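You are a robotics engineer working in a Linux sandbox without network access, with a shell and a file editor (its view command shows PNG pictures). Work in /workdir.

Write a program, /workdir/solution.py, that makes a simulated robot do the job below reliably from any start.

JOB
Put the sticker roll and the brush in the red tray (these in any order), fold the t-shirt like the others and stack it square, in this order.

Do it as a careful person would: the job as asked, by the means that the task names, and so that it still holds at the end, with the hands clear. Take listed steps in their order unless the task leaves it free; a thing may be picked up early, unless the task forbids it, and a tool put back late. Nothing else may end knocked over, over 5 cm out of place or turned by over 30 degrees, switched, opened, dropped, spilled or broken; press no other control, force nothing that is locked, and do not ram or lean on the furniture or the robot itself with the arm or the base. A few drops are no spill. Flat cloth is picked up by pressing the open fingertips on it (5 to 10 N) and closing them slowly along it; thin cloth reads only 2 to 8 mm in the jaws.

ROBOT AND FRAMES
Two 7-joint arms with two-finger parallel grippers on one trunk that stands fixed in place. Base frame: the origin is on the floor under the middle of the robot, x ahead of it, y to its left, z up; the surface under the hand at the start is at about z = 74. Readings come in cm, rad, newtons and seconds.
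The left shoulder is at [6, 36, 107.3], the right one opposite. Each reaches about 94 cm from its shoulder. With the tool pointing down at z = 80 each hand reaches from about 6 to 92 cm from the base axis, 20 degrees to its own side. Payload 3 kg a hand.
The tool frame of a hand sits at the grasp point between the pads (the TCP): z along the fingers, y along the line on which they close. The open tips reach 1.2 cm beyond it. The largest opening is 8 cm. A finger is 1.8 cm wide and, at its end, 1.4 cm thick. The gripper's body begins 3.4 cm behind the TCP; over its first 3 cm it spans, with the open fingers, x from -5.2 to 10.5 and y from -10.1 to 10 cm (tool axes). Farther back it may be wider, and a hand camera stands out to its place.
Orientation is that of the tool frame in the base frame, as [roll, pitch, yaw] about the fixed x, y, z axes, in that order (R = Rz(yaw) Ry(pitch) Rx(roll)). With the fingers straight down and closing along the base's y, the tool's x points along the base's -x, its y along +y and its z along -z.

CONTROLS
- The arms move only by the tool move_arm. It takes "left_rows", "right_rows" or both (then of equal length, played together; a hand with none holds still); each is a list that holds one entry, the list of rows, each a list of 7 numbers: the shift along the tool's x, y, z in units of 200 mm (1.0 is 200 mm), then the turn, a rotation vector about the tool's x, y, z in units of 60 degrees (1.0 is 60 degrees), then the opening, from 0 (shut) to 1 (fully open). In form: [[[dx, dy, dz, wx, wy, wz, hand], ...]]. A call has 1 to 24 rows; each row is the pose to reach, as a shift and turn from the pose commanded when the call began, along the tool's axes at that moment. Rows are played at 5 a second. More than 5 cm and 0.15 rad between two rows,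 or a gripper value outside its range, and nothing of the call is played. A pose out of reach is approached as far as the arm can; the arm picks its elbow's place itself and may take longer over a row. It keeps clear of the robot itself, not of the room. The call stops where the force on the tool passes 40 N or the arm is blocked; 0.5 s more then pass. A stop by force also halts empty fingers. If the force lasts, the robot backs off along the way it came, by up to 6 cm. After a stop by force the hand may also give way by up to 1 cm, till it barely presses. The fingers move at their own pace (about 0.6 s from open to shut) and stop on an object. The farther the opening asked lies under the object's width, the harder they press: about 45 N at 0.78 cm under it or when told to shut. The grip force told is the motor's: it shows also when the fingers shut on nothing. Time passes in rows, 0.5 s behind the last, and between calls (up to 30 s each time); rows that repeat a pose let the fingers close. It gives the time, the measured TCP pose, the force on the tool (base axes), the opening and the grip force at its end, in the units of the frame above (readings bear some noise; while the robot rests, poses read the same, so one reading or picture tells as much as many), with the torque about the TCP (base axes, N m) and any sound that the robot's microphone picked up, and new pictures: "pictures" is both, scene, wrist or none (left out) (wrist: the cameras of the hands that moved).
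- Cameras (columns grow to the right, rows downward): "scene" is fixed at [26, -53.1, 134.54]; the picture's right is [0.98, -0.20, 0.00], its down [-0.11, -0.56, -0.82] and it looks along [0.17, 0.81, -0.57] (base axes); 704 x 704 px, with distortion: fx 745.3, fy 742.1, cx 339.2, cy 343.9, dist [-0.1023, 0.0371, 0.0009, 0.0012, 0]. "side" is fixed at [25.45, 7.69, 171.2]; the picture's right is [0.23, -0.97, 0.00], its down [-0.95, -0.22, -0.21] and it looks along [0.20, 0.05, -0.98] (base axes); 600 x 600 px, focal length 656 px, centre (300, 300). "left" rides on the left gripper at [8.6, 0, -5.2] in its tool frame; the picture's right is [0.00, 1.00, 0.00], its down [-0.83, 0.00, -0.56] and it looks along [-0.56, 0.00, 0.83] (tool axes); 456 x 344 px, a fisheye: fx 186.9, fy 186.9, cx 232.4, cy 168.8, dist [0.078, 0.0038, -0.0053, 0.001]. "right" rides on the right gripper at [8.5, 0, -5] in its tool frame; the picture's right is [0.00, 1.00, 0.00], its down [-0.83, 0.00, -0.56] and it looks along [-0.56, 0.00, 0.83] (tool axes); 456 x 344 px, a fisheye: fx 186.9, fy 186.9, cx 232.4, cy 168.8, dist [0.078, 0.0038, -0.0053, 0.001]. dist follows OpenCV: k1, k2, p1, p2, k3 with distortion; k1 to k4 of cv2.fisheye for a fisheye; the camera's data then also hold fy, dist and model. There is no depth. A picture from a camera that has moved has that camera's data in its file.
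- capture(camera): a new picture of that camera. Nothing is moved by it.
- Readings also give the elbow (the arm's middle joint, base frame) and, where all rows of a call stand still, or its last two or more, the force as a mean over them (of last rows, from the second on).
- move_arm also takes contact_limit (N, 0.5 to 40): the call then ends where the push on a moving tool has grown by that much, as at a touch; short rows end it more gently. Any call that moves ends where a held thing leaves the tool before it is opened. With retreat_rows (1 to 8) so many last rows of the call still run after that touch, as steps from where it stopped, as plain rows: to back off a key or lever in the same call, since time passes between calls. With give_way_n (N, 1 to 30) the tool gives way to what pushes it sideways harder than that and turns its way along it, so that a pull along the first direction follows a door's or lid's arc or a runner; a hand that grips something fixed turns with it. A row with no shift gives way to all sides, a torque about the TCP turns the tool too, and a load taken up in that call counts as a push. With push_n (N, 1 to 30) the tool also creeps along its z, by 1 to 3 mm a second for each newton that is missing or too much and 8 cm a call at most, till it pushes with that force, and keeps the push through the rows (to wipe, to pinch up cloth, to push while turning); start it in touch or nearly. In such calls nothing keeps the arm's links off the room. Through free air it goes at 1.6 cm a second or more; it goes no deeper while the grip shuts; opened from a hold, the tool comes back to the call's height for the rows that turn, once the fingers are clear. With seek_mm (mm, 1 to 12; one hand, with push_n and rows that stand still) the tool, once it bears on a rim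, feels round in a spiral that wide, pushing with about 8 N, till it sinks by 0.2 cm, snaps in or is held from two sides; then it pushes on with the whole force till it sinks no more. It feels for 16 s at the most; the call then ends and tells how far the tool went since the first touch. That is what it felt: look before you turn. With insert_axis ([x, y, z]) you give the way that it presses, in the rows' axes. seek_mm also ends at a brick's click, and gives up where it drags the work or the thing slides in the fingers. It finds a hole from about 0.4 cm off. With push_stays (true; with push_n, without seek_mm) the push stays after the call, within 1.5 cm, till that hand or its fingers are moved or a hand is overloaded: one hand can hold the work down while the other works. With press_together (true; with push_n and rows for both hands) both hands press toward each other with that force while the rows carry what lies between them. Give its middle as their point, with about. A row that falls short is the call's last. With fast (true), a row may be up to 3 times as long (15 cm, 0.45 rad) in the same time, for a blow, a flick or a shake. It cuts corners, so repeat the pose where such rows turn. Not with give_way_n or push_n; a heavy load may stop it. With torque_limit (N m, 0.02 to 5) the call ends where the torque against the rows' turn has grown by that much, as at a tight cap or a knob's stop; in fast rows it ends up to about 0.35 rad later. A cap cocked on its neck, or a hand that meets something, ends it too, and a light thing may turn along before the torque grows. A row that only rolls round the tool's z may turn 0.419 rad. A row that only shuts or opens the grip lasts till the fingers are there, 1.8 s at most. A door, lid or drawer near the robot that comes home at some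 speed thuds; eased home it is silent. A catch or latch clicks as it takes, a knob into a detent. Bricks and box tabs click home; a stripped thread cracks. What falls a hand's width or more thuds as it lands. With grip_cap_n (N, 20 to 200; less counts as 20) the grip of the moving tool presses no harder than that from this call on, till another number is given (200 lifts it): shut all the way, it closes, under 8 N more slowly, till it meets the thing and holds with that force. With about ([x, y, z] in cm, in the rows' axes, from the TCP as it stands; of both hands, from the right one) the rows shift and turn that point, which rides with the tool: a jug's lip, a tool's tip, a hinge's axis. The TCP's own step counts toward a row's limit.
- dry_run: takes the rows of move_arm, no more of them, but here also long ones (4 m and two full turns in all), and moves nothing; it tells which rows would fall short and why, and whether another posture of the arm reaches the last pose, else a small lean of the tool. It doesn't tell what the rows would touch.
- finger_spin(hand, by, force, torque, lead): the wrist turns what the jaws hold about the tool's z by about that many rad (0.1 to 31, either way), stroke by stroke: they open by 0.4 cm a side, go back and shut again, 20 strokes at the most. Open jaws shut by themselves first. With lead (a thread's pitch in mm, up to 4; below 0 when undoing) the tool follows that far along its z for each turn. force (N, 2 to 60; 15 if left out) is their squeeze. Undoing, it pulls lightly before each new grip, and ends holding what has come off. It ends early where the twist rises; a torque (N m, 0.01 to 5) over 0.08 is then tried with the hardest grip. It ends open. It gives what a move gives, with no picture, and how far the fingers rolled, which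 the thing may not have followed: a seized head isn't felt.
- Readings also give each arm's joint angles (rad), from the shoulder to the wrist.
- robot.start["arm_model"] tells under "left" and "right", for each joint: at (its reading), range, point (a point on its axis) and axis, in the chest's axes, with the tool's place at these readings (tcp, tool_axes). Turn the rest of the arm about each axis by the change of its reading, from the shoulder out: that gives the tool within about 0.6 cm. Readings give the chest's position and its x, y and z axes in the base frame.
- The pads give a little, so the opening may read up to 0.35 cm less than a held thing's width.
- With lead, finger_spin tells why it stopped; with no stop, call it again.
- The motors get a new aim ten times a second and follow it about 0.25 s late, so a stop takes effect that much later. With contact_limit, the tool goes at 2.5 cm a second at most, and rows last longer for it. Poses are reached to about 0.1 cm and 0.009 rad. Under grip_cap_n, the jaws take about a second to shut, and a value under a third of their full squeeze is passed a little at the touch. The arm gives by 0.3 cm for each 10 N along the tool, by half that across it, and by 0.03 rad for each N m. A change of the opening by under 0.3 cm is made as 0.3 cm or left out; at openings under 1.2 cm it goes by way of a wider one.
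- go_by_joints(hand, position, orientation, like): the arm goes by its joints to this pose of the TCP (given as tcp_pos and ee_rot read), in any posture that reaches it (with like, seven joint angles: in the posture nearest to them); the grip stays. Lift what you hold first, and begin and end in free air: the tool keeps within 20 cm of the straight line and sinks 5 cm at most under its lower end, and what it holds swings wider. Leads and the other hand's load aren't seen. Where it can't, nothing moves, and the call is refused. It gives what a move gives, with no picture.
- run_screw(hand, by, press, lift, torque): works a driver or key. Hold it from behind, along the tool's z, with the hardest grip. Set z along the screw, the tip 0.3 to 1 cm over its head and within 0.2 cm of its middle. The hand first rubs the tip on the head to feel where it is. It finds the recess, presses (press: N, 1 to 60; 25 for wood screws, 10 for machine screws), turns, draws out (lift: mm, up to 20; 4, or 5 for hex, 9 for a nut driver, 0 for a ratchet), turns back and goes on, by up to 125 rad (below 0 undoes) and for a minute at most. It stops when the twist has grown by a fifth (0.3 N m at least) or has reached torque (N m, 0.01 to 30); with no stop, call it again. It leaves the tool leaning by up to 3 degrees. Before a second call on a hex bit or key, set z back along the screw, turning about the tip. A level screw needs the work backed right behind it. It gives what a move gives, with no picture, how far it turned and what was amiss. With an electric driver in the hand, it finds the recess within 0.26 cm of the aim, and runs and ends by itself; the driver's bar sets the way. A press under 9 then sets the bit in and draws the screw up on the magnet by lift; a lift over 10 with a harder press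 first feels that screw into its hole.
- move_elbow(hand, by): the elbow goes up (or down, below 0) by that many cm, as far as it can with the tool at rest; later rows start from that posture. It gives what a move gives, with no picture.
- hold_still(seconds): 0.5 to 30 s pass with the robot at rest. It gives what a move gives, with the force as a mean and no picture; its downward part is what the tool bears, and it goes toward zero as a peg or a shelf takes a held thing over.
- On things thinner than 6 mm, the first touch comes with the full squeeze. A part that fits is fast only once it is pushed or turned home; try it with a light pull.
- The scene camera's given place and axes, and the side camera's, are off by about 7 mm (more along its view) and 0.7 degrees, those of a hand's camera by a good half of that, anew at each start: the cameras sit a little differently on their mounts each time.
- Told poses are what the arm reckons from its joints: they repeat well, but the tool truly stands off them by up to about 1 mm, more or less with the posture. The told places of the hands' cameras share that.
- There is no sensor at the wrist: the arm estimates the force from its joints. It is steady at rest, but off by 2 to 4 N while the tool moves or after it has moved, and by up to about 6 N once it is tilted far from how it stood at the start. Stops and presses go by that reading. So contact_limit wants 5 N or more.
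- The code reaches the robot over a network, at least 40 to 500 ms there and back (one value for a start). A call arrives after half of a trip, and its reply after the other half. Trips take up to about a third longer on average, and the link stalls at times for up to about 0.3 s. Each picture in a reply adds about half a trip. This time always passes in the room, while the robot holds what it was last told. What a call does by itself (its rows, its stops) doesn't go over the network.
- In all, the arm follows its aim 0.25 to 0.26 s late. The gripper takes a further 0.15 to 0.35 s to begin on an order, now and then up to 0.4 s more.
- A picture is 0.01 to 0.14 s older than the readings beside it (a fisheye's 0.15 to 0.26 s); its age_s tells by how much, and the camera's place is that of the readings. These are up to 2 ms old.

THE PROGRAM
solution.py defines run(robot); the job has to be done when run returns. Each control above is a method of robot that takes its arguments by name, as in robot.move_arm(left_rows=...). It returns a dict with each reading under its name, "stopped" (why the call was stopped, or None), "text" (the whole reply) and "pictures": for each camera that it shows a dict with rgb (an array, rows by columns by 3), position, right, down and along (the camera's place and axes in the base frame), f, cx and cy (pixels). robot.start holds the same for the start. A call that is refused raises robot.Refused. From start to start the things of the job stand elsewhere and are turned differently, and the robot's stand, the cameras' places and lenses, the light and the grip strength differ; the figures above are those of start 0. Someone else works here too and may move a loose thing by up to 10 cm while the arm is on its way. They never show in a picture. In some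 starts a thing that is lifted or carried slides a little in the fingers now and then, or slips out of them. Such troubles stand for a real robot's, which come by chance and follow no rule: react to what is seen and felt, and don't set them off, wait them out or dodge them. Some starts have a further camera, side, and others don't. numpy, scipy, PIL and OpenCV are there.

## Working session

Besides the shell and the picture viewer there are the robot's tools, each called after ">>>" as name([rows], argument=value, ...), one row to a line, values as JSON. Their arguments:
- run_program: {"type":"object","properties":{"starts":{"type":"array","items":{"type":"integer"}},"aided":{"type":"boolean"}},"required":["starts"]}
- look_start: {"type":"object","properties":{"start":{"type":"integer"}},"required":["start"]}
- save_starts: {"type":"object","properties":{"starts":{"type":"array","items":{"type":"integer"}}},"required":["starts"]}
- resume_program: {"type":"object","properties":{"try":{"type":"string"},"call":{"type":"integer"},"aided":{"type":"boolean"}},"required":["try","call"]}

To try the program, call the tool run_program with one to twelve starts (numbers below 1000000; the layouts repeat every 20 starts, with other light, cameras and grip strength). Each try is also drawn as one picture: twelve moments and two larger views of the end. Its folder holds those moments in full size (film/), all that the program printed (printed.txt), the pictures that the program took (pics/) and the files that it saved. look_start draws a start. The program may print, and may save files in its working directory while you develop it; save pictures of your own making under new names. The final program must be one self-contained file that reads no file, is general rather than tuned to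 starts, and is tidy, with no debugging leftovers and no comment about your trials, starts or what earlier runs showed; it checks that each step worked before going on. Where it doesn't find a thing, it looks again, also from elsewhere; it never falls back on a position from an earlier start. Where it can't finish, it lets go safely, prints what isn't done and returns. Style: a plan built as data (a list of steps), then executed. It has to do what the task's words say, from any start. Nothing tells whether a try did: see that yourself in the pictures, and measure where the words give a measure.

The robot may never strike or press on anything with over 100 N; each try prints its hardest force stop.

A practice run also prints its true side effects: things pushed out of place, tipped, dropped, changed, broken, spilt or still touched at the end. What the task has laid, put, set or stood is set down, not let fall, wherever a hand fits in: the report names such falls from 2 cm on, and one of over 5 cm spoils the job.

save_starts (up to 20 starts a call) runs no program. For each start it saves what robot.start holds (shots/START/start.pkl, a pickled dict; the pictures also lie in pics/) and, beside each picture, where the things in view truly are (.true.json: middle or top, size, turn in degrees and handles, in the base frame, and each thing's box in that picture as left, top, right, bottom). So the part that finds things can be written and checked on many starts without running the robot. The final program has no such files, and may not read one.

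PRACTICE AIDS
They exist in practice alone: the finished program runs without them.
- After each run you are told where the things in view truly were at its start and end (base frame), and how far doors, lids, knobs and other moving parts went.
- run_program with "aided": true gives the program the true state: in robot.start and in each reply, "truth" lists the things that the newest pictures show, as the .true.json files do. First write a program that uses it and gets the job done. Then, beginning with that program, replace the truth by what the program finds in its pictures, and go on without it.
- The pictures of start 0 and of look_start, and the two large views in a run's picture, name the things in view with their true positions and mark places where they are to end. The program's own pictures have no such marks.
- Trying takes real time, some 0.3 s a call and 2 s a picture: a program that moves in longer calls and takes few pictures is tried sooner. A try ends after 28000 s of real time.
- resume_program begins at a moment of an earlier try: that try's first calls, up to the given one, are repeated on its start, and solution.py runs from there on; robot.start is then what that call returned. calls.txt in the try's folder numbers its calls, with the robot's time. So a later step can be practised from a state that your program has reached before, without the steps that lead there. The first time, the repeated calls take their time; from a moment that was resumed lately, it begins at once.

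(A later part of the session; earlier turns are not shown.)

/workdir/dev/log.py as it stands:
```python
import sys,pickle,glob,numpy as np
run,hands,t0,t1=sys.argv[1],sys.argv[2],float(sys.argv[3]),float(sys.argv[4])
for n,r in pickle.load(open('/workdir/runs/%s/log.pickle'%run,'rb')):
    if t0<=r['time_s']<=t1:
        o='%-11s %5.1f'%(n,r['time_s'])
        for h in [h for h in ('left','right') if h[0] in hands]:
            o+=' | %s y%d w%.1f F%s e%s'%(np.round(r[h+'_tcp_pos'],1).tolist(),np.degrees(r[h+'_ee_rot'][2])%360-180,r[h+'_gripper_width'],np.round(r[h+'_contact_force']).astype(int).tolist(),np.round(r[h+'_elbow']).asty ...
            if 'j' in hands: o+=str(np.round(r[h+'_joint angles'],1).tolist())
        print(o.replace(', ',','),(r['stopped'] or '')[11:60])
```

>>> run_program(starts=[120,121,122,123,124,126,128,131,135,136,138,139])

```text
start 120: the program ran to its end; ended at 298 s after 153 calls; force stops 0; side effects: none; picture: runs/016_start120/film.png
truly, at the start (base frame, cm): sticker roll middle [52.0, 18.7, 75.5], turned 73.0 degrees; red tray top [38.0, 28.0, 74.4], turned 90.0 degrees; brush middle [54.4, 41.2, 75.2], turned -155.0 degrees; teal t-shirt middle [55.9, -8.0, 74.2], its own corners (two of the hem, then the upper outer ends) [[29.9, -26.2, 74.2], [29.9, 10.2, 74.3], [68.6, 19.5, 74.3], [68.6, -35.4, 74.3]], the middle of its top edge [78.3, -8.0, 74.2], 100% lying open; red tray middle [38.0, 28.0, 75.5], turned -90.0 degrees
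truly, at the end (base frame, cm): sticker roll middle [38.1, 32.1, 75.9], turned 53.0 degrees; red tray top [38.0, 28.0, 74.4], turned 90.0 degrees; brush middle [38.0, 24.9, 75.6], turned 180.0 degrees; teal t-shirt middle [41.3, -47.7, 79.2], its own corners (two of the hem, then the upper outer ends) [[53.7, -43.7, 79.1], [54.9, -51.3, 78.9], [42.8, -40.3, 79.5], [43.9, -53.4, 79.2]], the middle of its top edge [52.4, -47.6, 79.1], 27% lying open; folded teal t-shirt middle [42.0, -47.9, 77.1], turned -90.0 degrees; red tray middle [38.0, 28.0, 75.5], turned -90.0 degrees; folded teal t-shirt middle [43.4, -47.6, 75.0], turned -92.0 degrees; box lid middle [86.0, 44.0, 84.2], turned -86.0 degrees
1.4 (3.2, 3.6, 0, 7) 8 4 1.4 13 2.4 2; 0.35/0.34 0.36/0.48 reach 0 [49.7 20.5]; 0.34/0.22 alved 2 [25.  21.2]; 0.71/0.73 ce_up 182 [24.1 20.4]; ed_up -2 [24.2 20.7]; 0.43 sq [-0.3  0.1] 3.0 over [0.6 0.4] [ 1.3 -0.3]; sq [-0.4 -0.1] 3.0 over [0.5 0.4] [ 1.3 -0.1]; Not done: square it on the pile

start 121: the program ran to its end; ended at 384 s after 170 calls; force stops 0; side effects: none; picture: runs/016_start121/film.png
truly, at the start (base frame, cm): sticker roll middle [58.7, 4.5, 75.5], turned 97.0 degrees; red tray top [43.0, 13.0, 74.4], turned 90.0 degrees; brush middle [59.5, 21.5, 75.2], turned -55.0 degrees; teal t-shirt middle [60.9, -23.0, 74.2], its own corners (two of the hem, then the upper outer ends) [[34.9, -41.2, 74.2], [34.9, -4.8, 74.3], [73.6, 4.5, 74.3], [73.6, -50.4, 74.3]], the middle of its top edge [83.3, -23.0, 74.2], 100% lying open; box lid middle [91.0, 29.0, 84.2], turned -86.0 degrees; red tray middle [43.0, 13.0, 75.5], turned -90.0 degrees; shoe box middle [91.0, 29.0, 79.8], turned -86.0 degrees
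truly, at the end (base frame, cm): sticker roll middle [42.7, 9.9, 75.9], turned 75.0 degrees; red tray top [43.0, 13.0, 74.4], turned 90.0 degrees; brush middle [42.8, 15.7, 75.6], turned 0.0 degrees; teal t-shirt middle [48.5, -61.7, 79.2], its own corners (two of the hem, then the upper outer ends) [[61.8, -59.2, 78.6], [58.9, -70.0, 79.3], [52.1, -55.7, 79.5], [47.7, -69.5, 79.2]], the middle of its top edge [59.3, -65.4, 79.0], 27% lying open; red tray middle [43.0, 13.0, 75.5], turned -90.0 degrees; folded teal t-shirt middle [48.0, -61.0, 77.1], turned -98.0 degrees; folded teal t-shirt middle [49.5, -61.6, 75.0], turned -100.0 degrees; box lid middle [91.0, 29.0, 84.2], turned -86.0 degrees
1.4 (4.2, 3.4, 6, 7) 6.5 3 1.2 13 2.4 2; Trying to put the brush in the tray: the brush is not in the fingers
0.40/0.34 0.34/0.34 reach 1 [49.8 20.7]; 0.40/0.42 alved -1 [25.1 20.8]; 0.71/0.63 ce_up 182 [24.8 20.3]; ed_up -6 [23.7 20.6]; 0.42 sq [ 0.6 -0.9] -12.1 over [ 1.5 -0.1] [0.2 0.9]; sq [ 0.8 -1. ] -11.0 over [ 1.8 -0.2] [0.1 1.1]; Not done: square it on the pile

start 122: the program ran to its end; ended at 313 s after 154 calls; force stops 0; side effects: none; picture: runs/016_start122/film.png
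truly, at the start (base frame, cm): sticker roll middle [59.9, 9.1, 75.5], turned 88.0 degrees; red tray top [43.0, 13.0, 74.4], turned 90.0 degrees; brush middle [64.0, 18.9, 75.2], turned 26.0 degrees; teal t-shirt middle [60.9, -23.0, 74.2], its own corners (two of the hem, then the upper outer ends) [[34.9, -41.2, 74.2], [34.9, -4.8, 74.3], [73.6, 4.5, 74.3], [73.6, -50.4, 74.3]], the middle of its top edge [83.3, -23.0, 74.2], 100% lying open; red tray middle [43.0, 13.0, 75.5], turned -90.0 degrees; box lid middle [91.0, 29.0, 84.2], turned -86.0 degrees; shoe box middle [91.0, 29.0, 79.8], turned -86.0 degrees
truly, at the end (base frame, cm): sticker roll middle [43.0, 9.9, 75.9], turned 69.0 degrees; red tray top [43.0, 13.0, 74.4], turned 90.0 degrees; brush middle [43.1, 15.8, 75.6], turned 0.0 degrees; teal t-shirt middle [76.6, -70.9, 75.4], its own corners (two of the hem, then the upper outer ends) [[75.3, -58.7, 74.4], [86.3, -62.5, 74.6], [71.9, -68.7, 75.3], [83.1, -71.5, 75.0]], the middle of its top edge [78.5, -59.3, 74.3], 24% lying open; folded teal t-shirt middle [51.9, -65.7, 77.1], turned -97.0 degrees; folded teal t-shirt middle [52.9, -66.0, 75.0], turned -100.0 degrees; red tray middle [43.0, 13.0, 75.5], turned -90.0 degrees; box lid middle [91.0, 29.0, 84.2], turned -86.0 degrees; magazine file middle [89.0, -89.0, 89.5], turned -90.0 degrees
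2.4 (4.2, 3.4, 6, 7) 5.5 3 1.2 13 2.4 4; 0.32/0.38 0.35/0.51 reach 0 [49.7 20.5]; 0.38/0.38 alved 1 [24.8 21.6]; 0.77/0.74 ce_up 178 [24.2 20.5]; Trying to draw it onto the pile: the folded shirt does not lie by itself, face up
Trying to draw it onto the pile: the folded shirt does not lie by itself, face up
Trying to draw it onto the pile: the folded shirt does not lie by itself, face up
Not done: line the shirt up behind the pile; draw it onto the pile; square it on the pile; side view; clear the hands

start 123: the program ran to its end; ended at 192 s after 111 calls; force stops 1, the hardest at 42 N; side effects: none; picture: runs/016_start123/film.png
truly, at the start (base frame, cm): sticker roll middle [58.1, 15.0, 75.5], turned 82.0 degrees; red tray top [43.0, 18.0, 74.4], turned 90.0 degrees; brush middle [74.8, 15.4, 75.2], turned -83.0 degrees; teal t-shirt middle [60.9, -18.0, 74.2], its own corners (two of the hem, then the upper outer ends) [[34.9, -36.2, 74.2], [34.9, 0.2, 74.3], [73.6, 9.5, 74.3], [73.6, -45.4, 74.3]], the middle of its top edge [83.3, -18.0, 74.2], 100% lying open; red tray middle [43.0, 18.0, 75.5], turned -90.0 degrees; folded teal t-shirt middle [46.4, -50.5, 77.1], turned -92.0 degrees; folded teal t-shirt middle [47.3, -50.4, 75.0], turned -94.0 degrees; box lid middle [91.0, 34.0, 84.2], turned -86.0 degrees
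truly, at the end (base frame, cm): sticker roll middle [43.2, 22.2, 75.9], turned 62.0 degrees; red tray top [43.0, 18.0, 74.4], turned 90.0 degrees; brush middle [43.1, 15.1, 75.6], turned -180.0 degrees; teal t-shirt middle [50.7, -13.1, 74.6], its own corners (two of the hem, then the upper outer ends) [[25.8, -20.8, 71.7], [28.9, -11.1, 75.0], [61.0, -21.4, 75.2], [61.9, -7.4, 75.9]], the middle of its top edge [72.9, -15.5, 74.2], 48% lying open; red tray middle [43.0, 18.0, 75.5], turned -90.0 degrees; folded teal t-shirt middle [46.4, -50.5, 77.1], turned -92.0 degrees; folded teal t-shirt middle [47.3, -50.4, 75.0], turned -94.0 degrees
1.4 (4.2, 3.4, 14, 10) 8 4 1.4 13 1.6 4; 0.27/0.36 0.36/0.33 reach 2 [49.8 20.4]; SHORT 151.5 None carry_cloth [('l', [36.0, -6.0, 89.0], [34.0, -6.0, 103.0]), ('r', [37.0, -25.0, 88.0], [35.0, -25.0, 103.0])]
0.27/0.42 SHORT 152.8 None fold_in_half [('l', [38.0, -6.0, 90.0], [75.0, -4.0, 77.0]), ('r', [37.0, -25.0, 88.0], [76.0, -24.0, 77.0])]
SHORT 160.0 None part [('l', [44.0, -6.0, 88.0], [44.0, 5.0, 91.0]), ('r', [43.0, -25.0, 85.0], [43.0, -36.0, 91.0])]
SHORT 161.5 None travel [('r', [43.0, -25.0, 85.0], [70.0, -15.0, 102.0]), ('l', [44.0, -6.0, 90.0], [50.0, 21.0, 98.0])]
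SHORT 164.9 None travel [('l', [44.0, -6.0, 90.0], [37.0, 4.0, 95.0]), ('r', [43.0, -25.0, 85.0], [36.0, -34.0, 95.0])]
SHORT 166.2 None travel [('l', [44.0, -6.0, 90.0], [32.0, -7.0, 81.0]), ('r', [43.0, -25.0, 86.0], [31.0, -22.0, 81.0])]
SHORT 172.7 stopped in row 9 (left hand): the force on the tool passed its limit at 42 N (the readings are from after the stop); the commanded pose is now the measured one pinch [('l', [32.0, -7.0, 76.0], [34.0, -7.0, 75.0]), ('r', [33.0, -22.0, 76.0], [33.0, -23.0, 75.0])]
SHORT 175.1 None carry_cloth [('l', [33.0, -6.0, 87.0], [31.0, -6.0, 101.0]), ('r', [32.0, -23.0, 86.0], [30.0, -22.0, 101.0])]
0.39/0.30 SHORT 176.5 None fold_in_half [('l', [35.0, -7.0, 88.0], [71.0, -8.0, 77.0]), ('r', [33.0, -23.0, 86.0], [70.0, -25.0, 77.0])]
SHORT 183.0 None part [('l', [41.0, -7.0, 88.0], [41.0, 4.0, 91.0]), ('r', [39.0, -23.0, 87.0], [39.0, -34.0, 91.0])]
SHORT 183.8 None travel [('r', [39.0, -23.0, 87.0], [67.0, -16.0, 102.0]), ('l', [41.0, -7.0, 91.0], [50.0, 21.0, 98.0])]
Trying to fold the shirt in half: the shirt is no smooth strip: it measures 43 by 18 cm
SHORT 187.0 None give_up [('r', [39.0, -23.0, 88.0], [39.0, -23.0, 91.0])]
SHORT 187.8 None part [('l', [41.0, -7.0, 91.0], [41.0, 4.0, 91.0]), ('r', [38.0, -23.0, 88.0], [39.0, -34.0, 91.0])]
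SHORT 188.6 None travel [('r', [38.0, -23.0, 88.0], [57.0, -15.0, 110.0]), ('l', [41.0, -7.0, 91.0], [50.0, 21.0, 98.0])]
SHORT 190.8 None give_up [('r', [38.0, -23.0, 88.0], [38.0, -23.0, 91.0])]
SHORT 191.6 None part [('l', [41.0, -7.0, 91.0], [41.0, 4.0, 91.0]), ('r', [38.0, -23.0, 89.0], [38.0, -34.0, 91.0])]
Not done: fold the shirt in half; turn it face up; measure the pile; line the shirt up behind the pile; draw it onto the pile; square it on the pile; side view; clear the hands

start 124: the program ran to its end; ended at 335 s after 149 calls; force stops 0; side effects: none; picture: runs/016_start124/film.png
truly, at the start (base frame, cm): sticker roll middle [56.6, 7.9, 75.5], turned 106.0 degrees; red tray top [43.0, 13.0, 74.4], turned 90.0 degrees; brush middle [59.9, 25.4, 75.2], turned 149.0 degrees; teal t-shirt middle [60.9, -23.0, 74.2], its own corners (two of the hem, then the upper outer ends) [[34.9, -41.2, 74.2], [34.9, -4.8, 74.3], [73.6, 4.5, 74.3], [73.6, -50.4, 74.3]], the middle of its top edge [83.3, -23.0, 74.2], 100% lying open; box lid middle [91.0, 29.0, 84.2], turned -86.0 degrees; red tray middle [43.0, 13.0, 75.5], turned -90.0 degrees; shoe box middle [91.0, 29.0, 79.8], turned -86.0 degrees
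truly, at the end (base frame, cm): sticker roll middle [42.8, 9.7, 75.9], turned 84.0 degrees; red tray top [43.0, 13.0, 74.4], turned 90.0 degrees; brush middle [42.7, 15.6, 75.6], turned 179.0 degrees; teal t-shirt middle [52.3, -66.7, 79.2], its own corners (two of the hem, then the upper outer ends) [[62.8, -57.0, 79.0], [65.3, -65.2, 79.2], [51.1, -59.6, 79.5], [55.7, -74.4, 79.5]], the middle of its top edge [63.2, -63.0, 78.8], 27% lying open; red tray middle [43.0, 13.0, 75.5], turned -90.0 degrees; folded teal t-shirt middle [53.1, -66.0, 77.1], turned -68.0 degrees; folded teal t-shirt middle [53.9, -65.0, 75.0], turned -71.0 degrees; box lid middle [91.0, 29.0, 84.2], turned -86.0 degrees
1.4 (3.2, 3.6, 0, 7) 6.5 3 1.2 13 1.6 2; 0.33/0.47 0.35/0.35 reach 1 [50.  20.5]; 0.68/0.28 alved -1 [24.9 20.6]; 0.70/0.55 ce_up 176 [24.3 19.9]; ed_up 21 [23.6 20.4]; 0.45 sq [ 0.2 -0.2] -3.4 over [0.9 0.5] [ 0.5 -0.1]; sq [ 0.2 -0.1] -2.7 over [0.9 0.4] [ 0.4 -0.2]; Not done: square it on the pile

start 126: the program ran to its end; ended at 215 s after 112 calls; force stops 0; side effects: none; picture: runs/016_start126/film.png
truly, at the start (base frame, cm): sticker roll middle [53.6, 15.4, 75.5], turned 80.0 degrees; red tray top [38.0, 28.0, 74.4], turned 90.0 degrees; brush middle [62.7, 35.1, 75.2], turned -139.0 degrees; teal t-shirt middle [55.9, -8.0, 74.2], its own corners (two of the hem, then the upper outer ends) [[29.9, -26.2, 74.2], [29.9, 10.2, 74.3], [68.6, 19.5, 74.3], [68.6, -35.5, 74.3]], the middle of its top edge [78.3, -8.0, 74.2], 100% lying open; red tray middle [38.0, 28.0, 75.5], turned -90.0 degrees; folded teal t-shirt middle [44.1, -44.3, 77.1], turned -89.0 degrees; folded teal t-shirt middle [45.0, -43.9, 75.0], turned -91.0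 degrees
truly, at the end (base frame, cm): sticker roll middle [38.1, 32.0, 75.9], turned 60.0 degrees; red tray top [38.0, 28.0, 74.4], turned 90.0 degrees; brush middle [38.0, 24.8, 75.6], turned 180.0 degrees; teal t-shirt middle [46.3, -7.5, 74.4], its own corners (two of the hem, then the upper outer ends) [[23.3, -10.5, 69.9], [23.4, -1.9, 70.2], [58.0, -15.0, 74.9], [58.9, -1.5, 76.6]], the middle of its top edge [68.5, -8.9, 74.2], 48% lying open; folded teal t-shirt middle [44.1, -44.3, 77.1], turned -89.0 degrees; folded teal t-shirt middle [45.0, -43.9, 75.0], turned -91.0 degrees; red tray middle [38.0, 28.0, 75.5], turned -90.0 degrees
1.4 (4.2, 3.4, 6, 7) 5.5 3 1.2 13 1.6 2; 0.34/0.34 0.43/0.48 reach 0 [49.7 20.5]; SHORT 172.8 None carry_cloth [('l', [31.0, 1.0, 89.0], [29.0, 1.0, 103.0]), ('r', [31.0, -17.0, 88.0], [30.0, -17.0, 103.0])]
0.29/0.38 SHORT 174.4 None fold_in_half [('l', [34.0, 1.0, 90.0], [71.0, 2.0, 77.0]), ('r', [32.0, -17.0, 88.0], [71.0, -17.0, 77.0])]
SHORT 181.4 None part [('l', [40.0, 1.0, 88.0], [40.0, 12.0, 91.0]), ('r', [38.0, -17.0, 86.0], [38.0, -28.0, 91.0])]
SHORT 182.4 None travel [('r', [38.0, -17.0, 86.0], [66.0, -8.0, 102.0]), ('l', [40.0, 1.0, 90.0], [50.0, 21.0, 98.0])]
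SHORT 184.6 None travel [('l', [40.0, 1.0, 90.0], [30.0, 10.0, 95.0]), ('r', [38.0, -17.0, 86.0], [32.0, -28.0, 95.0])]
SHORT 186.1 None travel [('l', [40.0, 1.0, 90.0], [26.0, -1.0, 81.0]), ('r', [38.0, -17.0, 86.0], [26.0, -17.0, 81.0])]
SHORT 196.2 None carry_cloth [('l', [27.0, -1.0, 87.0], [25.0, -1.0, 102.0]), ('r', [28.0, -17.0, 84.0], [25.0, -17.0, 102.0])]
0.35/0.46 SHORT 197.8 None fold_in_half [('l', [29.0, -1.0, 88.0], [67.0, 1.0, 77.0]), ('r', [28.0, -17.0, 85.0], [68.0, -16.0, 77.0])]
SHORT 204.8 None part [('l', [35.0, -0.0, 88.0], [35.0, 11.0, 91.0]), ('r', [34.0, -17.0, 88.0], [34.0, -28.0, 91.0])]
SHORT 205.8 None travel [('r', [34.0, -17.0, 88.0], [64.0, -8.0, 102.0]), ('l', [35.0, -0.0, 91.0], [50.0, 21.0, 98.0])]
Trying to fold the shirt in half: the shirt is no smooth strip: it measures 43 by 19 cm
SHORT 209.7 None give_up [('r', [34.0, -17.0, 88.0], [34.0, -17.0, 91.0])]
SHORT 210.7 None part [('l', [35.0, -1.0, 91.0], [35.0, 10.0, 91.0]), ('r', [34.0, -17.0, 88.0], [34.0, -28.0, 91.0])]
SHORT 211.7 None travel [('r', [34.0, -17.0, 89.0], [52.0, -8.0, 110.0]), ('l', [35.0, -1.0, 91.0], [50.0, 21.0, 98.0])]
SHORT 214.2 None give_up [('r', [34.0, -18.0, 89.0], [34.0, -17.0, 91.0])]
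SHORT 215.2 None part [('l', [35.0, -1.0, 91.0], [35.0, 10.0, 91.0]), ('r', [34.0, -18.0, 89.0], [34.0, -29.0, 91.0])]
Not done: fold the shirt in half; turn it face up; measure the pile; line the shirt up behind the pile; draw it onto the pile; square it on the pile; side view; clear the hands

start 128: the program ran to its end; ended at 335 s after 151 calls; force stops 0; side effects: none; picture: runs/016_start128/film.png
truly, at the start (base frame, cm): sticker roll middle [64.2, 17.0, 75.5], turned 45.0 degrees; red tray top [43.0, 18.0, 74.4], turned 90.0 degrees; brush middle [65.8, 30.6, 75.2], turned -131.0 degrees; teal t-shirt middle [60.9, -18.0, 74.2], its own corners (two of the hem, then the upper outer ends) [[34.9, -36.2, 74.2], [34.9, 0.2, 74.3], [73.6, 9.5, 74.3], [73.6, -45.4, 74.3]], the middle of its top edge [83.3, -18.0, 74.2], 100% lying open; red tray middle [43.0, 18.0, 75.5], turned -90.0 degrees; box lid middle [91.0, 34.0, 84.2], turned -86.0 degrees; shoe box middle [91.0, 34.0, 79.8], turned -86.0 degrees
truly, at the end (base frame, cm): sticker roll middle [43.1, 22.1, 75.9], turned 25.0 degrees; red tray top [43.0, 18.0, 74.4], turned 90.0 degrees; brush middle [42.9, 14.9, 75.6], turned 179.0 degrees; teal t-shirt middle [53.8, -57.8, 79.2], its own corners (two of the hem, then the upper outer ends) [[65.4, -52.3, 76.9], [66.6, -61.6, 77.6], [55.5, -50.6, 79.6], [56.6, -65.1, 79.0]], the middle of its top edge [65.2, -58.6, 78.6], 26% lying open; red tray middle [43.0, 18.0, 75.5], turned -90.0 degrees; folded teal t-shirt middle [51.9, -58.3, 77.1], turned -87.0 degrees; folded teal t-shirt middle [54.1, -57.6, 75.0], turned -89.0 degrees; box lid middle [91.0, 34.0, 84.2], turned -86.0 degrees
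2.4 (4.2, 3.4, 6, 7) 8 4 1.4 9 2.4 4; 0.36/0.38 0.36/0.39 reach 0 [49.8 20.1]; 0.52/0.48 alved 0 [24.9 20.1]; 0.56/0.81 ce_up 177 [23.4 19.7]; ed_up 6 [23.3 20.1]; 0.39 sq [ 0.2 -0.1] -7.0 over [1.2 0.6] [ 0.8 -0.6]; sq [0.2 0. ] -6.0 over [1.2 0.6] [ 0.9 -0.5]; Not done: square it on the pile

start 131: the program ran to its end; ended at 215 s after 121 calls; force stops 0; side effects: none; picture: runs/016_start131/film.png
truly, at the start (base frame, cm): sticker roll middle [51.6, 15.4, 75.5], turned 71.0 degrees; red tray top [33.0, 23.0, 74.4], turned 90.0 degrees; brush middle [48.0, 24.9, 75.2], turned -17.0 degrees; teal t-shirt middle [50.9, -13.0, 74.2], its own corners (two of the hem, then the upper outer ends) [[24.9, -31.2, 74.2], [24.9, 5.2, 74.3], [63.6, 14.5, 74.3], [63.6, -40.4, 74.3]], the middle of its top edge [73.3, -13.0, 74.2], 100% lying open; red tray middle [33.0, 23.0, 75.5], turned -90.0 degrees; box lid middle [81.0, 39.0, 84.2], turned -86.0 degrees; shoe box middle [81.0, 39.0, 79.8], turned -86.0 degrees
truly, at the end (base frame, cm): sticker roll middle [33.3, 25.6, 75.9], turned 50.0 degrees; red tray top [33.0, 23.0, 74.4], turned 90.0 degrees; brush middle [33.3, 20.1, 75.6], turned 0.0 degrees; teal t-shirt middle [57.7, -13.7, 74.6], its own corners (two of the hem, then the upper outer ends) [[32.9, -16.5, 75.7], [32.5, -10.4, 75.7], [69.4, -21.1, 75.0], [69.3, -6.6, 76.2]], the middle of its top edge [80.2, -13.1, 74.2], 53% lying open; red tray middle [33.0, 23.0, 75.5], turned -90.0 degrees; box lid middle [81.0, 39.0, 84.2], turned -86.0 degrees; shoe box middle [81.0, 39.0, 79.8], turned -86.0 degrees
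1.4 (4.2, 3.4, 14, 10) 6.5 3 1.2 9 2.4 4; touch 75.5; 0.34/0.40 0.38/0.42 reach 0 [49.6 20.6]; SHORT 157.5 None travel [('l', [33.0, -5.0, 91.0], [33.0, -5.0, 81.0]), ('r', [33.0, -24.0, 92.0], [33.0, -23.0, 81.0])]
SHORT 159.4 None reach [('l', [33.0, -5.0, 87.0], [33.0, -5.0, 76.0]), ('r', [33.0, -24.0, 92.0], [33.0, -23.0, 76.0])]
SHORT 160.3 None reach [('l', [33.0, -5.0, 84.0], [33.0, -5.0, 76.0]), ('r', [33.0, -24.0, 92.0], [33.0, -23.0, 76.0])]
Trying to fold the shirt in half: a hand does not reach its place
SHORT 164.5 None part [('l', [33.0, -1.0, 91.0], [33.0, 6.0, 91.0]), ('r', [33.0, -24.0, 92.0], [33.0, -35.0, 92.0])]
SHORT 178.6 None travel [('l', [33.0, -5.0, 91.0], [33.0, -5.0, 81.0]), ('r', [33.0, -24.0, 92.0], [33.0, -23.0, 81.0])]
SHORT 180.5 None reach [('l', [33.0, -5.0, 87.0], [33.0, -5.0, 76.0]), ('r', [33.0, -24.0, 92.0], [33.0, -23.0, 76.0])]
SHORT 181.4 None reach [('l', [33.0, -5.0, 84.0], [33.0, -5.0, 76.0]), ('r', [33.0, -24.0, 92.0], [33.0, -23.0, 76.0])]
Trying to fold the shirt in half: a hand does not reach its place
SHORT 185.6 None part [('l', [33.0, -1.0, 91.0], [33.0, 6.0, 91.0]), ('r', [33.0, -24.0, 92.0], [33.0, -35.0, 92.0])]
SHORT 199.5 None travel [('l', [33.0, -5.0, 91.0], [33.0, -5.0, 81.0]), ('r', [33.0, -24.0, 92.0], [33.0, -23.0, 81.0])]
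SHORT 201.4 None reach [('l', [33.0, -5.0, 87.0], [33.0, -5.0, 76.0]), ('r', [33.0, -24.0, 92.0], [33.0, -23.0, 76.0])]
SHORT 202.3 None reach [('l', [33.0, -5.0, 84.0], [33.0, -5.0, 76.0]), ('r', [33.0, -24.0, 92.0], [33.0, -23.0, 76.0])]
Trying to fold the shirt in half: a hand does not reach its place
SHORT 206.5 None part [('l', [33.0, -1.0, 91.0], [33.0, 6.0, 91.0]), ('r', [33.0, -24.0, 92.0], [33.0, -35.0, 92.0])]
Not done: fold the shirt in half; turn it face up; measure the pile; line the shirt up behind the pile; draw it onto the pile; square it on the pile; side view; clear the hands

start 135: the program ran to its end; ended at 353 s after 176 calls; force stops 0; side effects: none; picture: runs/016_start135/film.png
truly, at the start (base frame, cm): sticker roll middle [51.8, 13.8, 75.5], turned 76.0 degrees; red tray top [33.0, 18.0, 74.4], turned 90.0 degrees; brush middle [49.1, 23.6, 75.2], turned -79.0 degrees; teal t-shirt middle [50.9, -18.0, 74.2], its own corners (two of the hem, then the upper outer ends) [[24.9, -36.2, 74.2], [24.9, 0.2, 74.3], [63.6, 9.5, 74.3], [63.6, -45.5, 74.3]], the middle of its top edge [73.3, -18.0, 74.2], 100% lying open; box lid middle [81.0, 34.0, 84.2], turned -86.0 degrees; shoe box middle [81.0, 34.0, 79.8], turned -86.0 degrees; red tray middle [33.0, 18.0, 75.5], turned -90.0 degrees
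truly, at the end (base frame, cm): sticker roll middle [33.1, 20.5, 75.9], turned 55.0 degrees; red tray top [33.0, 18.0, 74.4], turned 90.0 degrees; brush middle [33.1, 14.8, 75.6], turned 0.0 degrees; teal t-shirt middle [42.7, -60.2, 79.0], its own corners (two of the hem, then the upper outer ends) [[54.2, -60.9, 76.4], [52.1, -69.3, 74.7], [45.4, -53.3, 79.5], [43.5, -69.1, 79.1]], the middle of its top edge [52.7, -63.5, 77.2], 26% lying open; red tray middle [33.0, 18.0, 75.5], turned -90.0 degrees; folded teal t-shirt middle [38.7, -59.8, 77.1], turned -99.0 degrees; folded teal t-shirt middle [40.7, -60.4, 75.0], turned -101.0 degrees; box lid middle [81.0, 34.0, 84.2], turned -86.0 degrees; shoe box middle [81.0, 34.0, 79.8], turned -86.0 degrees
1.4 (3.2, 3.6, 0, 7) 5.5 3 1.2 9 2.4 2; Trying to put the brush in the tray: the brush is not in the fingers
0.30/0.30 0.40/0.32 reach -1 [50.1 20.1]; 0.23/0.32 alved 4 [25.  20.8]; 0.25/0.78 ce_up -172 [18.  22.1]; ed_up -12 [19.2 22.1]; 0.46 sq [0.8 1.1] -6.4 over [2.4 0.2] [0.8 1.1]; sq [0.8 1.2] -4.4 over [2.4 0.2] [0.7 1.1]; Not done: square it on the pile

start 136: the program ran to its end; ended at 230 s after 172 calls; force stops 0; side effects: none; picture: runs/016_start136/film.png
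truly, at the start (base frame, cm): sticker roll middle [55.2, 2.1, 75.5], turned 109.0 degrees; red tray top [43.0, 13.0, 74.4], turned 90.0 degrees; brush middle [64.2, 23.7, 75.2], turned 21.0 degrees; teal t-shirt middle [60.9, -23.0, 74.2], its own corners (two of the hem, then the upper outer ends) [[34.9, -41.2, 74.2], [34.9, -4.8, 74.3], [73.6, 4.5, 74.3], [73.6, -50.5, 74.3]], the middle of its top edge [83.3, -23.0, 74.2], 100% lying open; red tray middle [43.0, 13.0, 75.5], turned -90.0 degrees; box lid middle [91.0, 29.0, 84.2], turned -86.0 degrees; shoe box middle [91.0, 29.0, 79.8], turned -86.0 degrees
truly, at the end (base frame, cm): sticker roll middle [55.2, 2.1, 75.5], turned 109.0 degrees; red tray top [43.0, 13.0, 74.4], turned 90.0 degrees; brush middle [65.0, 20.7, 75.7], turned 24.0 degrees; teal t-shirt middle [60.9, -23.0, 74.2], its own corners (two of the hem, then the upper outer ends) [[34.9, -41.2, 74.2], [34.9, -4.8, 74.3], [73.6, 4.5, 74.3], [73.6, -50.5, 74.3]], the middle of its top edge [83.3, -23.0, 74.2], 100% lying open; box lid middle [91.0, 29.0, 84.2], turned -86.0 degrees; shoe box middle [91.0, 29.0, 79.8], turned -86.0 degrees; red tray middle [43.0, 13.0, 75.5], turned -90.0 degrees; folded teal t-shirt middle [50.8, -65.0, 77.1], turned -64.0 degrees; folded teal t-shirt middle [51.5, -64.2, 75.0], turned -66.0 degrees
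1.4 (4.2, 3.4, 6, 7) 8 4 1.4 9 1.6 2; SHORT 31.3 stopped in row 5 (left hand): the held thing left the tool; the commanded pose is now the measured one reach [('l', [62.0, 22.0, 82.0], [43.0, 10.0, 82.0])]
Trying to put the brush in the tray: the arm was stopped (stopped in row 5 (left hand): the held thing left the tool; the commanded pose is now the measured one)
Trying to put the brush in the tray: the brush is not to be seen
Trying to put the brush in the tray: the brush is not to be seen
Trying to put the brush in the tray: the brush is not to be seen
Trying to put the brush in the tray: the brush is not to be seen
Trying to put the brush in the tray: the brush is not to be seen
Trying to put the brush in the tray: the brush is not to be seen
Trying to put the brush in the tray: the brush is not to be seen
Not done: put the brush in the tray; put the sticker roll in the tray; fold the left side in; fold the right side in; bring the hem within reach; fold the shirt in half; turn it face up; measure the pile; line the shirt up behind the pile; draw it onto the pile; square it on the pile; side view; clear the hands

start 138: the program ran to its end; ended at 307 s after 148 calls; force stops 0; side effects: none; picture: runs/016_start138/film.png
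truly, at the start (base frame, cm): sticker roll middle [58.7, 12.9, 75.5], turned -162.0 degrees; red tray top [43.0, 13.0, 74.4], turned 90.0 degrees; brush middle [56.7, 21.5, 75.2], turned -14.0 degrees; teal t-shirt middle [60.9, -23.0, 74.2], its own corners (two of the hem, then the upper outer ends) [[34.9, -41.2, 74.2], [34.9, -4.8, 74.3], [73.6, 4.5, 74.3], [73.6, -50.4, 74.3]], the middle of its top edge [83.3, -23.0, 74.2], 100% lying open; box lid middle [91.0, 29.0, 84.2], turned -86.0 degrees; red tray middle [43.0, 13.0, 75.5], turned -90.0 degrees; shoe box middle [91.0, 29.0, 79.8], turned -86.0 degrees
truly, at the end (base frame, cm): sticker roll middle [43.0, 17.1, 75.9], turned 177.0 degrees; red tray top [43.0, 13.0, 74.4], turned 90.0 degrees; brush middle [43.1, 10.2, 75.6], turned 0.0 degrees; teal t-shirt middle [52.3, -63.6, 79.1], its own corners (two of the hem, then the upper outer ends) [[64.3, -62.2, 77.5], [64.2, -70.3, 79.4], [55.6, -57.0, 79.6], [52.0, -71.2, 79.2]], the middle of its top edge [62.9, -66.3, 78.7], 26% lying open; red tray middle [43.0, 13.0, 75.5], turned -90.0 degrees; folded teal t-shirt middle [50.5, -62.8, 77.1], turned -99.0 degrees; folded teal t-shirt middle [52.7, -63.5, 75.0], turned -100.0 degrees; box lid middle [91.0, 29.0, 84.2], turned -86.0 degrees
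2.4 (4.2, 3.4, 6, 7) 6.5 3 1.2 9 1.6 4; 0.38/0.34 0.42/0.42 reach 0 [49.5 20.2]; 0.38/0.68 alved -1 [25.2 20.3]; 0.76/0.80 ce_up 180 [22.5 20.1]; ed_up -5 [23.  20.2]; 0.42 sq [ 0.3 -0.6] -7.5 over [ 1.7 -0.5] [1.  0.2]; sq [ 0.4 -0.5] -6.4 over [ 1.8 -0.5] [1.  0.4]; Not done: square it on the pile

start 139: the program ran to its end; ended at 203 s after 119 calls; force stops 0; side effects: none; picture: runs/016_start139/film.png
truly, at the start (base frame, cm): sticker roll middle [49.4, 16.4, 75.5], turned 40.0 degrees; red tray top [33.0, 23.0, 74.4], turned 90.0 degrees; brush middle [60.6, 23.5, 75.2], turned 156.0 degrees; teal t-shirt middle [50.9, -13.0, 74.2], its own corners (two of the hem, then the upper outer ends) [[24.9, -31.2, 74.2], [24.9, 5.2, 74.3], [63.6, 14.5, 74.3], [63.6, -40.4, 74.3]], the middle of its top edge [73.3, -13.0, 74.2], 100% lying open; box lid middle [81.0, 39.0, 84.2], turned -86.0 degrees; red tray middle [33.0, 23.0, 75.5], turned -90.0 degrees; shoe box middle [81.0, 39.0, 79.8], turned -86.0 degrees
truly, at the end (base frame, cm): sticker roll middle [33.2, 25.8, 75.9], turned 20.0 degrees; red tray top [33.0, 23.0, 74.4], turned 90.0 degrees; brush middle [33.1, 20.0, 75.6], turned -180.0 degrees; teal t-shirt middle [57.6, -12.7, 74.7], its own corners (two of the hem, then the upper outer ends) [[32.1, -15.7, 76.0], [33.3, -10.5, 76.5], [69.0, -20.3, 75.0], [69.2, -5.6, 76.0]], the middle of its top edge [80.2, -12.8, 74.2], 52% lying open; red tray middle [33.0, 23.0, 75.5], turned -90.0 degrees; box lid middle [81.0, 39.0, 84.2], turned -86.0 degrees; shoe box middle [81.0, 39.0, 79.8], turned -86.0 degrees
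1.4 (4.2, 3.4, 14, 10) 5.5 3 1.2 9 1.6 4; touch 75.5; 0.29/0.38 0.38/0.38 reach 0 [49.9 20.3]; SHORT 151.1 stopped in row 6 (left hand): the arm was blocked (arm near the other arm); the commanded pose is now the measured one travel [('l', [33.0, -3.0, 91.0], [33.0, -4.0, 81.0]), ('r', [33.0, -22.0, 90.0], [33.0, -21.0, 81.0])]
Trying to fold the shirt in half: the arm was stopped (stopped in row 6 (left hand): the arm was blocked (arm near the other arm); the commanded pose is now the measured one)
SHORT 154.9 None part [('l', [33.0, 0.0, 91.0], [33.0, 7.0, 91.0]), ('r', [33.0, -24.0, 91.0], [33.0, -33.0, 91.0])]
SHORT 168.9 None travel [('l', [33.0, -4.0, 91.0], [33.0, -4.0, 81.0]), ('r', [33.0, -22.0, 92.0], [33.0, -21.0, 81.0])]
SHORT 170.5 None reach [('l', [33.0, -4.0, 87.0], [33.0, -4.0, 76.0]), ('r', [33.0, -22.0, 92.0], [33.0, -21.0, 76.0])]
SHORT 171.3 None reach [('l', [33.0, -4.0, 84.0], [33.0, -4.0, 76.0]), ('r', [33.0, -22.0, 92.0], [33.0, -21.0, 76.0])]
Trying to fold the shirt in half: a hand does not reach its place
SHORT 174.9 None part [('l', [33.0, -0.0, 91.0], [33.0, 7.0, 91.0]), ('r', [33.0, -22.0, 92.0], [33.0, -33.0, 92.0])]
SHORT 188.2 None travel [('l', [33.0, -4.0, 91.0], [33.0, -4.0, 81.0]), ('r', [33.0, -22.0, 92.0], [33.0, -21.0, 81.0])]
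SHORT 189.8 None reach [('l', [33.0, -4.0, 87.0], [33.0, -4.0, 76.0]), ('r', [33.0, -22.0, 92.0], [33.0, -21.0, 76.0])]
SHORT 190.6 None reach [('l', [33.0, -4.0, 84.0], [33.0, -4.0, 76.0]), ('r', [33.0, -22.0, 92.0], [33.0, -21.0, 76.0])]
Trying to fold the shirt in half: a hand does not reach its place
SHORT 194.2 None part [('l', [33.0, -0.0, 91.0], [33.0, 7.0, 91.0]), ('r', [33.0, -22.0, 92.0], [33.0, -33.0, 92.0])]
Not done: fold the shirt in half; turn it face up; measure the pile; line the shirt up behind the pile; draw it onto the pile; square it on the pile; side view; clear the hands
```

```bash
cd /workdir; python3 dev/show.py 016:120,121,124,128,135,138 1 250 is_halved#-1:17,is_face_up#-1:17,stack#-1:20,is_square#0:17,is_square#-1:17,side_view:raw; python3 dev/log.py 016_start126 lrj 158 175 | cut -c1-230; echo;  python3 dev/log.py 015_start100 lrj 135 165 | cut -c1-230 | grep -v travel; echo; python3 dev/log.py 016_start131 lrj 150 166 | cut -c1-230
```

```text
travel      159.4 | [30.6,0.8,80.9] y-89 w4.2 F[-1,0,2] e[18,25,136][0.6,0.3,0.3,2.6,-0.6,0.3,-0.1] | [30.8,-16.8,80.9] y90 w4.2 F[1,2,2] e[1,-19,134][-0.8,-0.5,1.9,2.9,1.4,0.3,-1.8] 
elbow right 161.3 | [30.6,0.8,80.9] y-89 w4.2 F[-1,0,2] e[18,25,136][0.6,0.3,0.3,2.6,-0.6,0.3,-0.1] | [30.8,-16.9,80.8] y90 w4.2 F[0,1,0] e[10,-26,138][-1.3,-0.1,2.2,3.0,0.6,0.0,-1.3] 
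reach       163.2 | [30.6,0.9,76.2] y-89 w4.2 F[-1,0,1] e[21,22,133][0.7,0.4,0.2,2.5,-0.9,0.2,0.1] | [30.7,-16.8,76.3] y90 w4.2 F[0,1,0] e[17,-23,135][-2.1,-0.3,2.9,3.0,0.0,-0.2,-0.8] 
pinch       164.9 | [30.6,0.8,75.7] y-89 w4.2 F[-1,1,2] e[21,22,133][0.7,0.4,0.1,2.5,-0.9,0.2,0.1] | [30.8,-16.8,75.6] y90 w4.2 F[1,-1,5] e[18,-22,135][-2.2,-0.3,2.9,3.0,-0.1,-0.2,-0.8] 
pinch       168.3 | [32.7,0.8,75.5] y-89 w0.3 F[-4,0,6] e[22,22,132][0.6,0.4,0.2,2.5,-0.9,0.2,0.1] | [32.8,-16.8,75.6] y90 w0.4 F[-4,1,6] e[19,-23,134][-2.2,-0.3,2.9,2.9,-0.1,-0.2,-0.8] 
carry_cloth 171.1 | [32.7,1.1,78.3] y-89 w0.3 F[-2,1,0] e[22,26,134][0.4,0.4,0.4,2.5,-0.6,0.3,-0.2] | [32.7,-17.1,78.4] y90 w0.4 F[-1,0,0] e[17,-16,130][-1.8,-0.6,2.2,2.5,-2.0,-0.5,1.0] 
carry_cloth 172.8 | [31.2,1.2,89.1] y-89 w0.3 F[-1,-1,-1] e[10,29,139][0.2,-0.0,0.8,2.6,0.0,0.5,-0.6] | [31.5,-17.2,87.6] y90 w0.4 F[0,0,0] e[14,-24,136][-1.8,-0.3,2.3,2.4,-2.9,-0.6,1.9] 
fold_in_half 174.4 | [33.6,1.2,90.2] y-89 w0.3 F[-3,0,-1] e[11,30,139][0.1,-0.0,0.8,2.6,0.0,0.6,-0.7] | [32.2,-17.3,87.8] y90 w0.4 F[0,2,2] e[15,-24,136][-1.8,-0.3,2.3,2.4,-2.8,-0.6,1.9] 

reach       147.6 | [31.7,-0.7,76.2] y-89 w3.2 F[1,1,0] e[18,20,133][0.9,0.4,0.1,2.5,-0.1,0.2,-0.5] | [31.7,-16.4,76.2] y90 w3.1 F[-1,1,-1] e[19,-26,135][0.6,0.3,-0.0,2.9,-0.1,-0.0,-0.9] 
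pinch       149.2 | [31.7,-0.7,75.6] y-89 w3.2 F[-2,3,7] e[19,20,133][0.9,0.4,0.0,2.5,-0.1,0.2,-0.5] | [31.8,-16.3,75.7] y90 w3.2 F[-2,0,8] e[20,-26,135][0.6,0.3,-0.0,2.9,-0.1,-0.0,-0.9] 
pinch       152.3 | [33.2,-0.7,75.7] y-90 w0.3 F[-3,2,7] e[19,20,132][0.9,0.4,0.1,2.5,-0.1,0.2,-0.6] | [33.3,-16.3,75.6] y90 w0.4 F[-3,1,9] e[20,-26,135][0.6,0.3,-0.0,2.9,-0.1,-0.0,-0.9] 
carry_cloth 153.3 | [32.9,-0.4,78.3] y-89 w0.3 F[2,1,1] e[18,21,134][0.8,0.4,0.1,2.5,-0.1,0.3,-0.6] | [32.9,-16.7,78.3] y90 w0.3 F[0,0,-2] e[18,-28,137][0.6,0.2,0.0,2.9,-0.1,0.1,-0.9] 
carry_cloth 156.0 | [29.6,-0.1,102.5] y-89 w0.3 F[0,1,1] e[4,36,140][0.8,-0.3,0.2,2.5,0.1,0.9,-0.6] | [29.8,-16.7,102.5] y90 w0.3 F[0,0,-1] e[-7,-43,137][0.6,-0.7,0.1,2.8,0.0,1.1,-0.9] 
fold_in_half 160.7 | [56.1,-0.1,77.2] y-89 w0.3 F[2,0,1] e[28,21,127][0.6,0.7,0.0,1.9,-0.0,0.5,-0.9] | [56.0,-16.8,77.2] y90 w0.3 F[1,0,0] e[27,-27,131][0.4,0.5,-0.0,2.2,0.1,0.4,-1.2] 
let_go      162.0 | [56.1,-0.1,77.2] y-89 w3.5 F[2,0,1] e[28,21,127][0.6,0.7,0.0,1.9,-0.0,0.5,-0.9] | [55.9,-16.8,77.2] y90 w3.6 F[1,0,-1] e[27,-27,131][0.4,0.5,-0.0,2.2,0.1,0.4,-1.2] 

travel      150.7 | [50.0,21.1,98.2] y-30 w8.0 F[0,0,-2] e[10,35,140][0.4,-0.1,-0.1,2.5,-0.0,0.8,-0.2] | [61.7,-13.8,109.5] y0 w8.0 F[0,-2,2] e[27,-30,131][0.2,0.5,0.1,1.3,0.1,1.8,0.4] 
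travel      155.3 | [37.5,5.9,95.3] y-89 w4.2 F[0,0,-1] e[8,33,140][0.7,-0.2,0.1,2.6,0.0,0.7,-0.8] | [37.8,-33.8,95.3] y90 w4.2 F[0,-1,2] e[-3,-39,139][0.2,-0.5,-0.2,2.9,-0.1,0.7,-1.4] 
travel      157.5 | [32.6,-5.0,91.2] y-89 w4.2 F[0,-1,-1] e[12,28,138][0.8,0.1,0.2,2.5,-0.5,0.5,-0.1] | [33.4,-23.9,91.6] y90 w4.2 F[-1,-3,0] e[5,-56,133][1.2,-0.8,-1.0,3.0,-1.1,0.8,-0.4] 
reach       159.4 | [32.6,-5.1,87.0] y-89 w4.2 F[0,1,-1] e[14,25,137][0.8,0.2,0.2,2.5,-0.6,0.4,-0.0] | [33.4,-23.9,91.6] y90 w4.2 F[-1,-2,3] e[5,-56,133][1.2,-0.8,-1.0,3.0,-1.1,0.8,-0.4] 
reach       160.3 | [32.7,-5.0,84.3] y-89 w4.2 F[-1,0,-1] e[16,24,136][0.8,0.2,0.2,2.5,-0.7,0.4,0.1] | [33.4,-23.9,91.6] y90 w4.2 F[-1,-2,2] e[5,-56,133][1.1,-0.8,-1.0,3.0,-1.1,0.8,-0.4] 
give_up     161.4 | [32.7,-5.0,91.1] y-89 w4.2 F[0,0,-1] e[12,28,138][0.7,0.1,0.3,2.5,-0.5,0.5,-0.1] | [33.4,-24.0,91.6] y90 w4.2 F[0,-2,2] e[4,-56,133][1.1,-0.8,-1.0,3.0,-1.1,0.8,-0.4] 
give_up     162.3 | [32.7,-5.0,91.1] y-89 w4.2 F[0,0,-1] e[12,28,138][0.7,0.1,0.3,2.5,-0.5,0.5,-0.1] | [33.4,-24.0,91.6] y90 w4.2 F[0,-2,2] e[4,-56,133][1.1,-0.8,-1.0,3.0,-1.1,0.8,-0.4] 
part        164.5 | [32.7,-1.3,91.1] y-89 w4.2 F[-1,-2,-1] e[10,30,139][0.7,-0.0,0.3,2.6,-0.5,0.5,-0.2] | [33.4,-24.0,91.6] y90 w4.2 F[-1,-2,2] e[4,-56,133][1.1,-0.8,-1.0,3.0,-1.1,0.8,-0.4] 
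```

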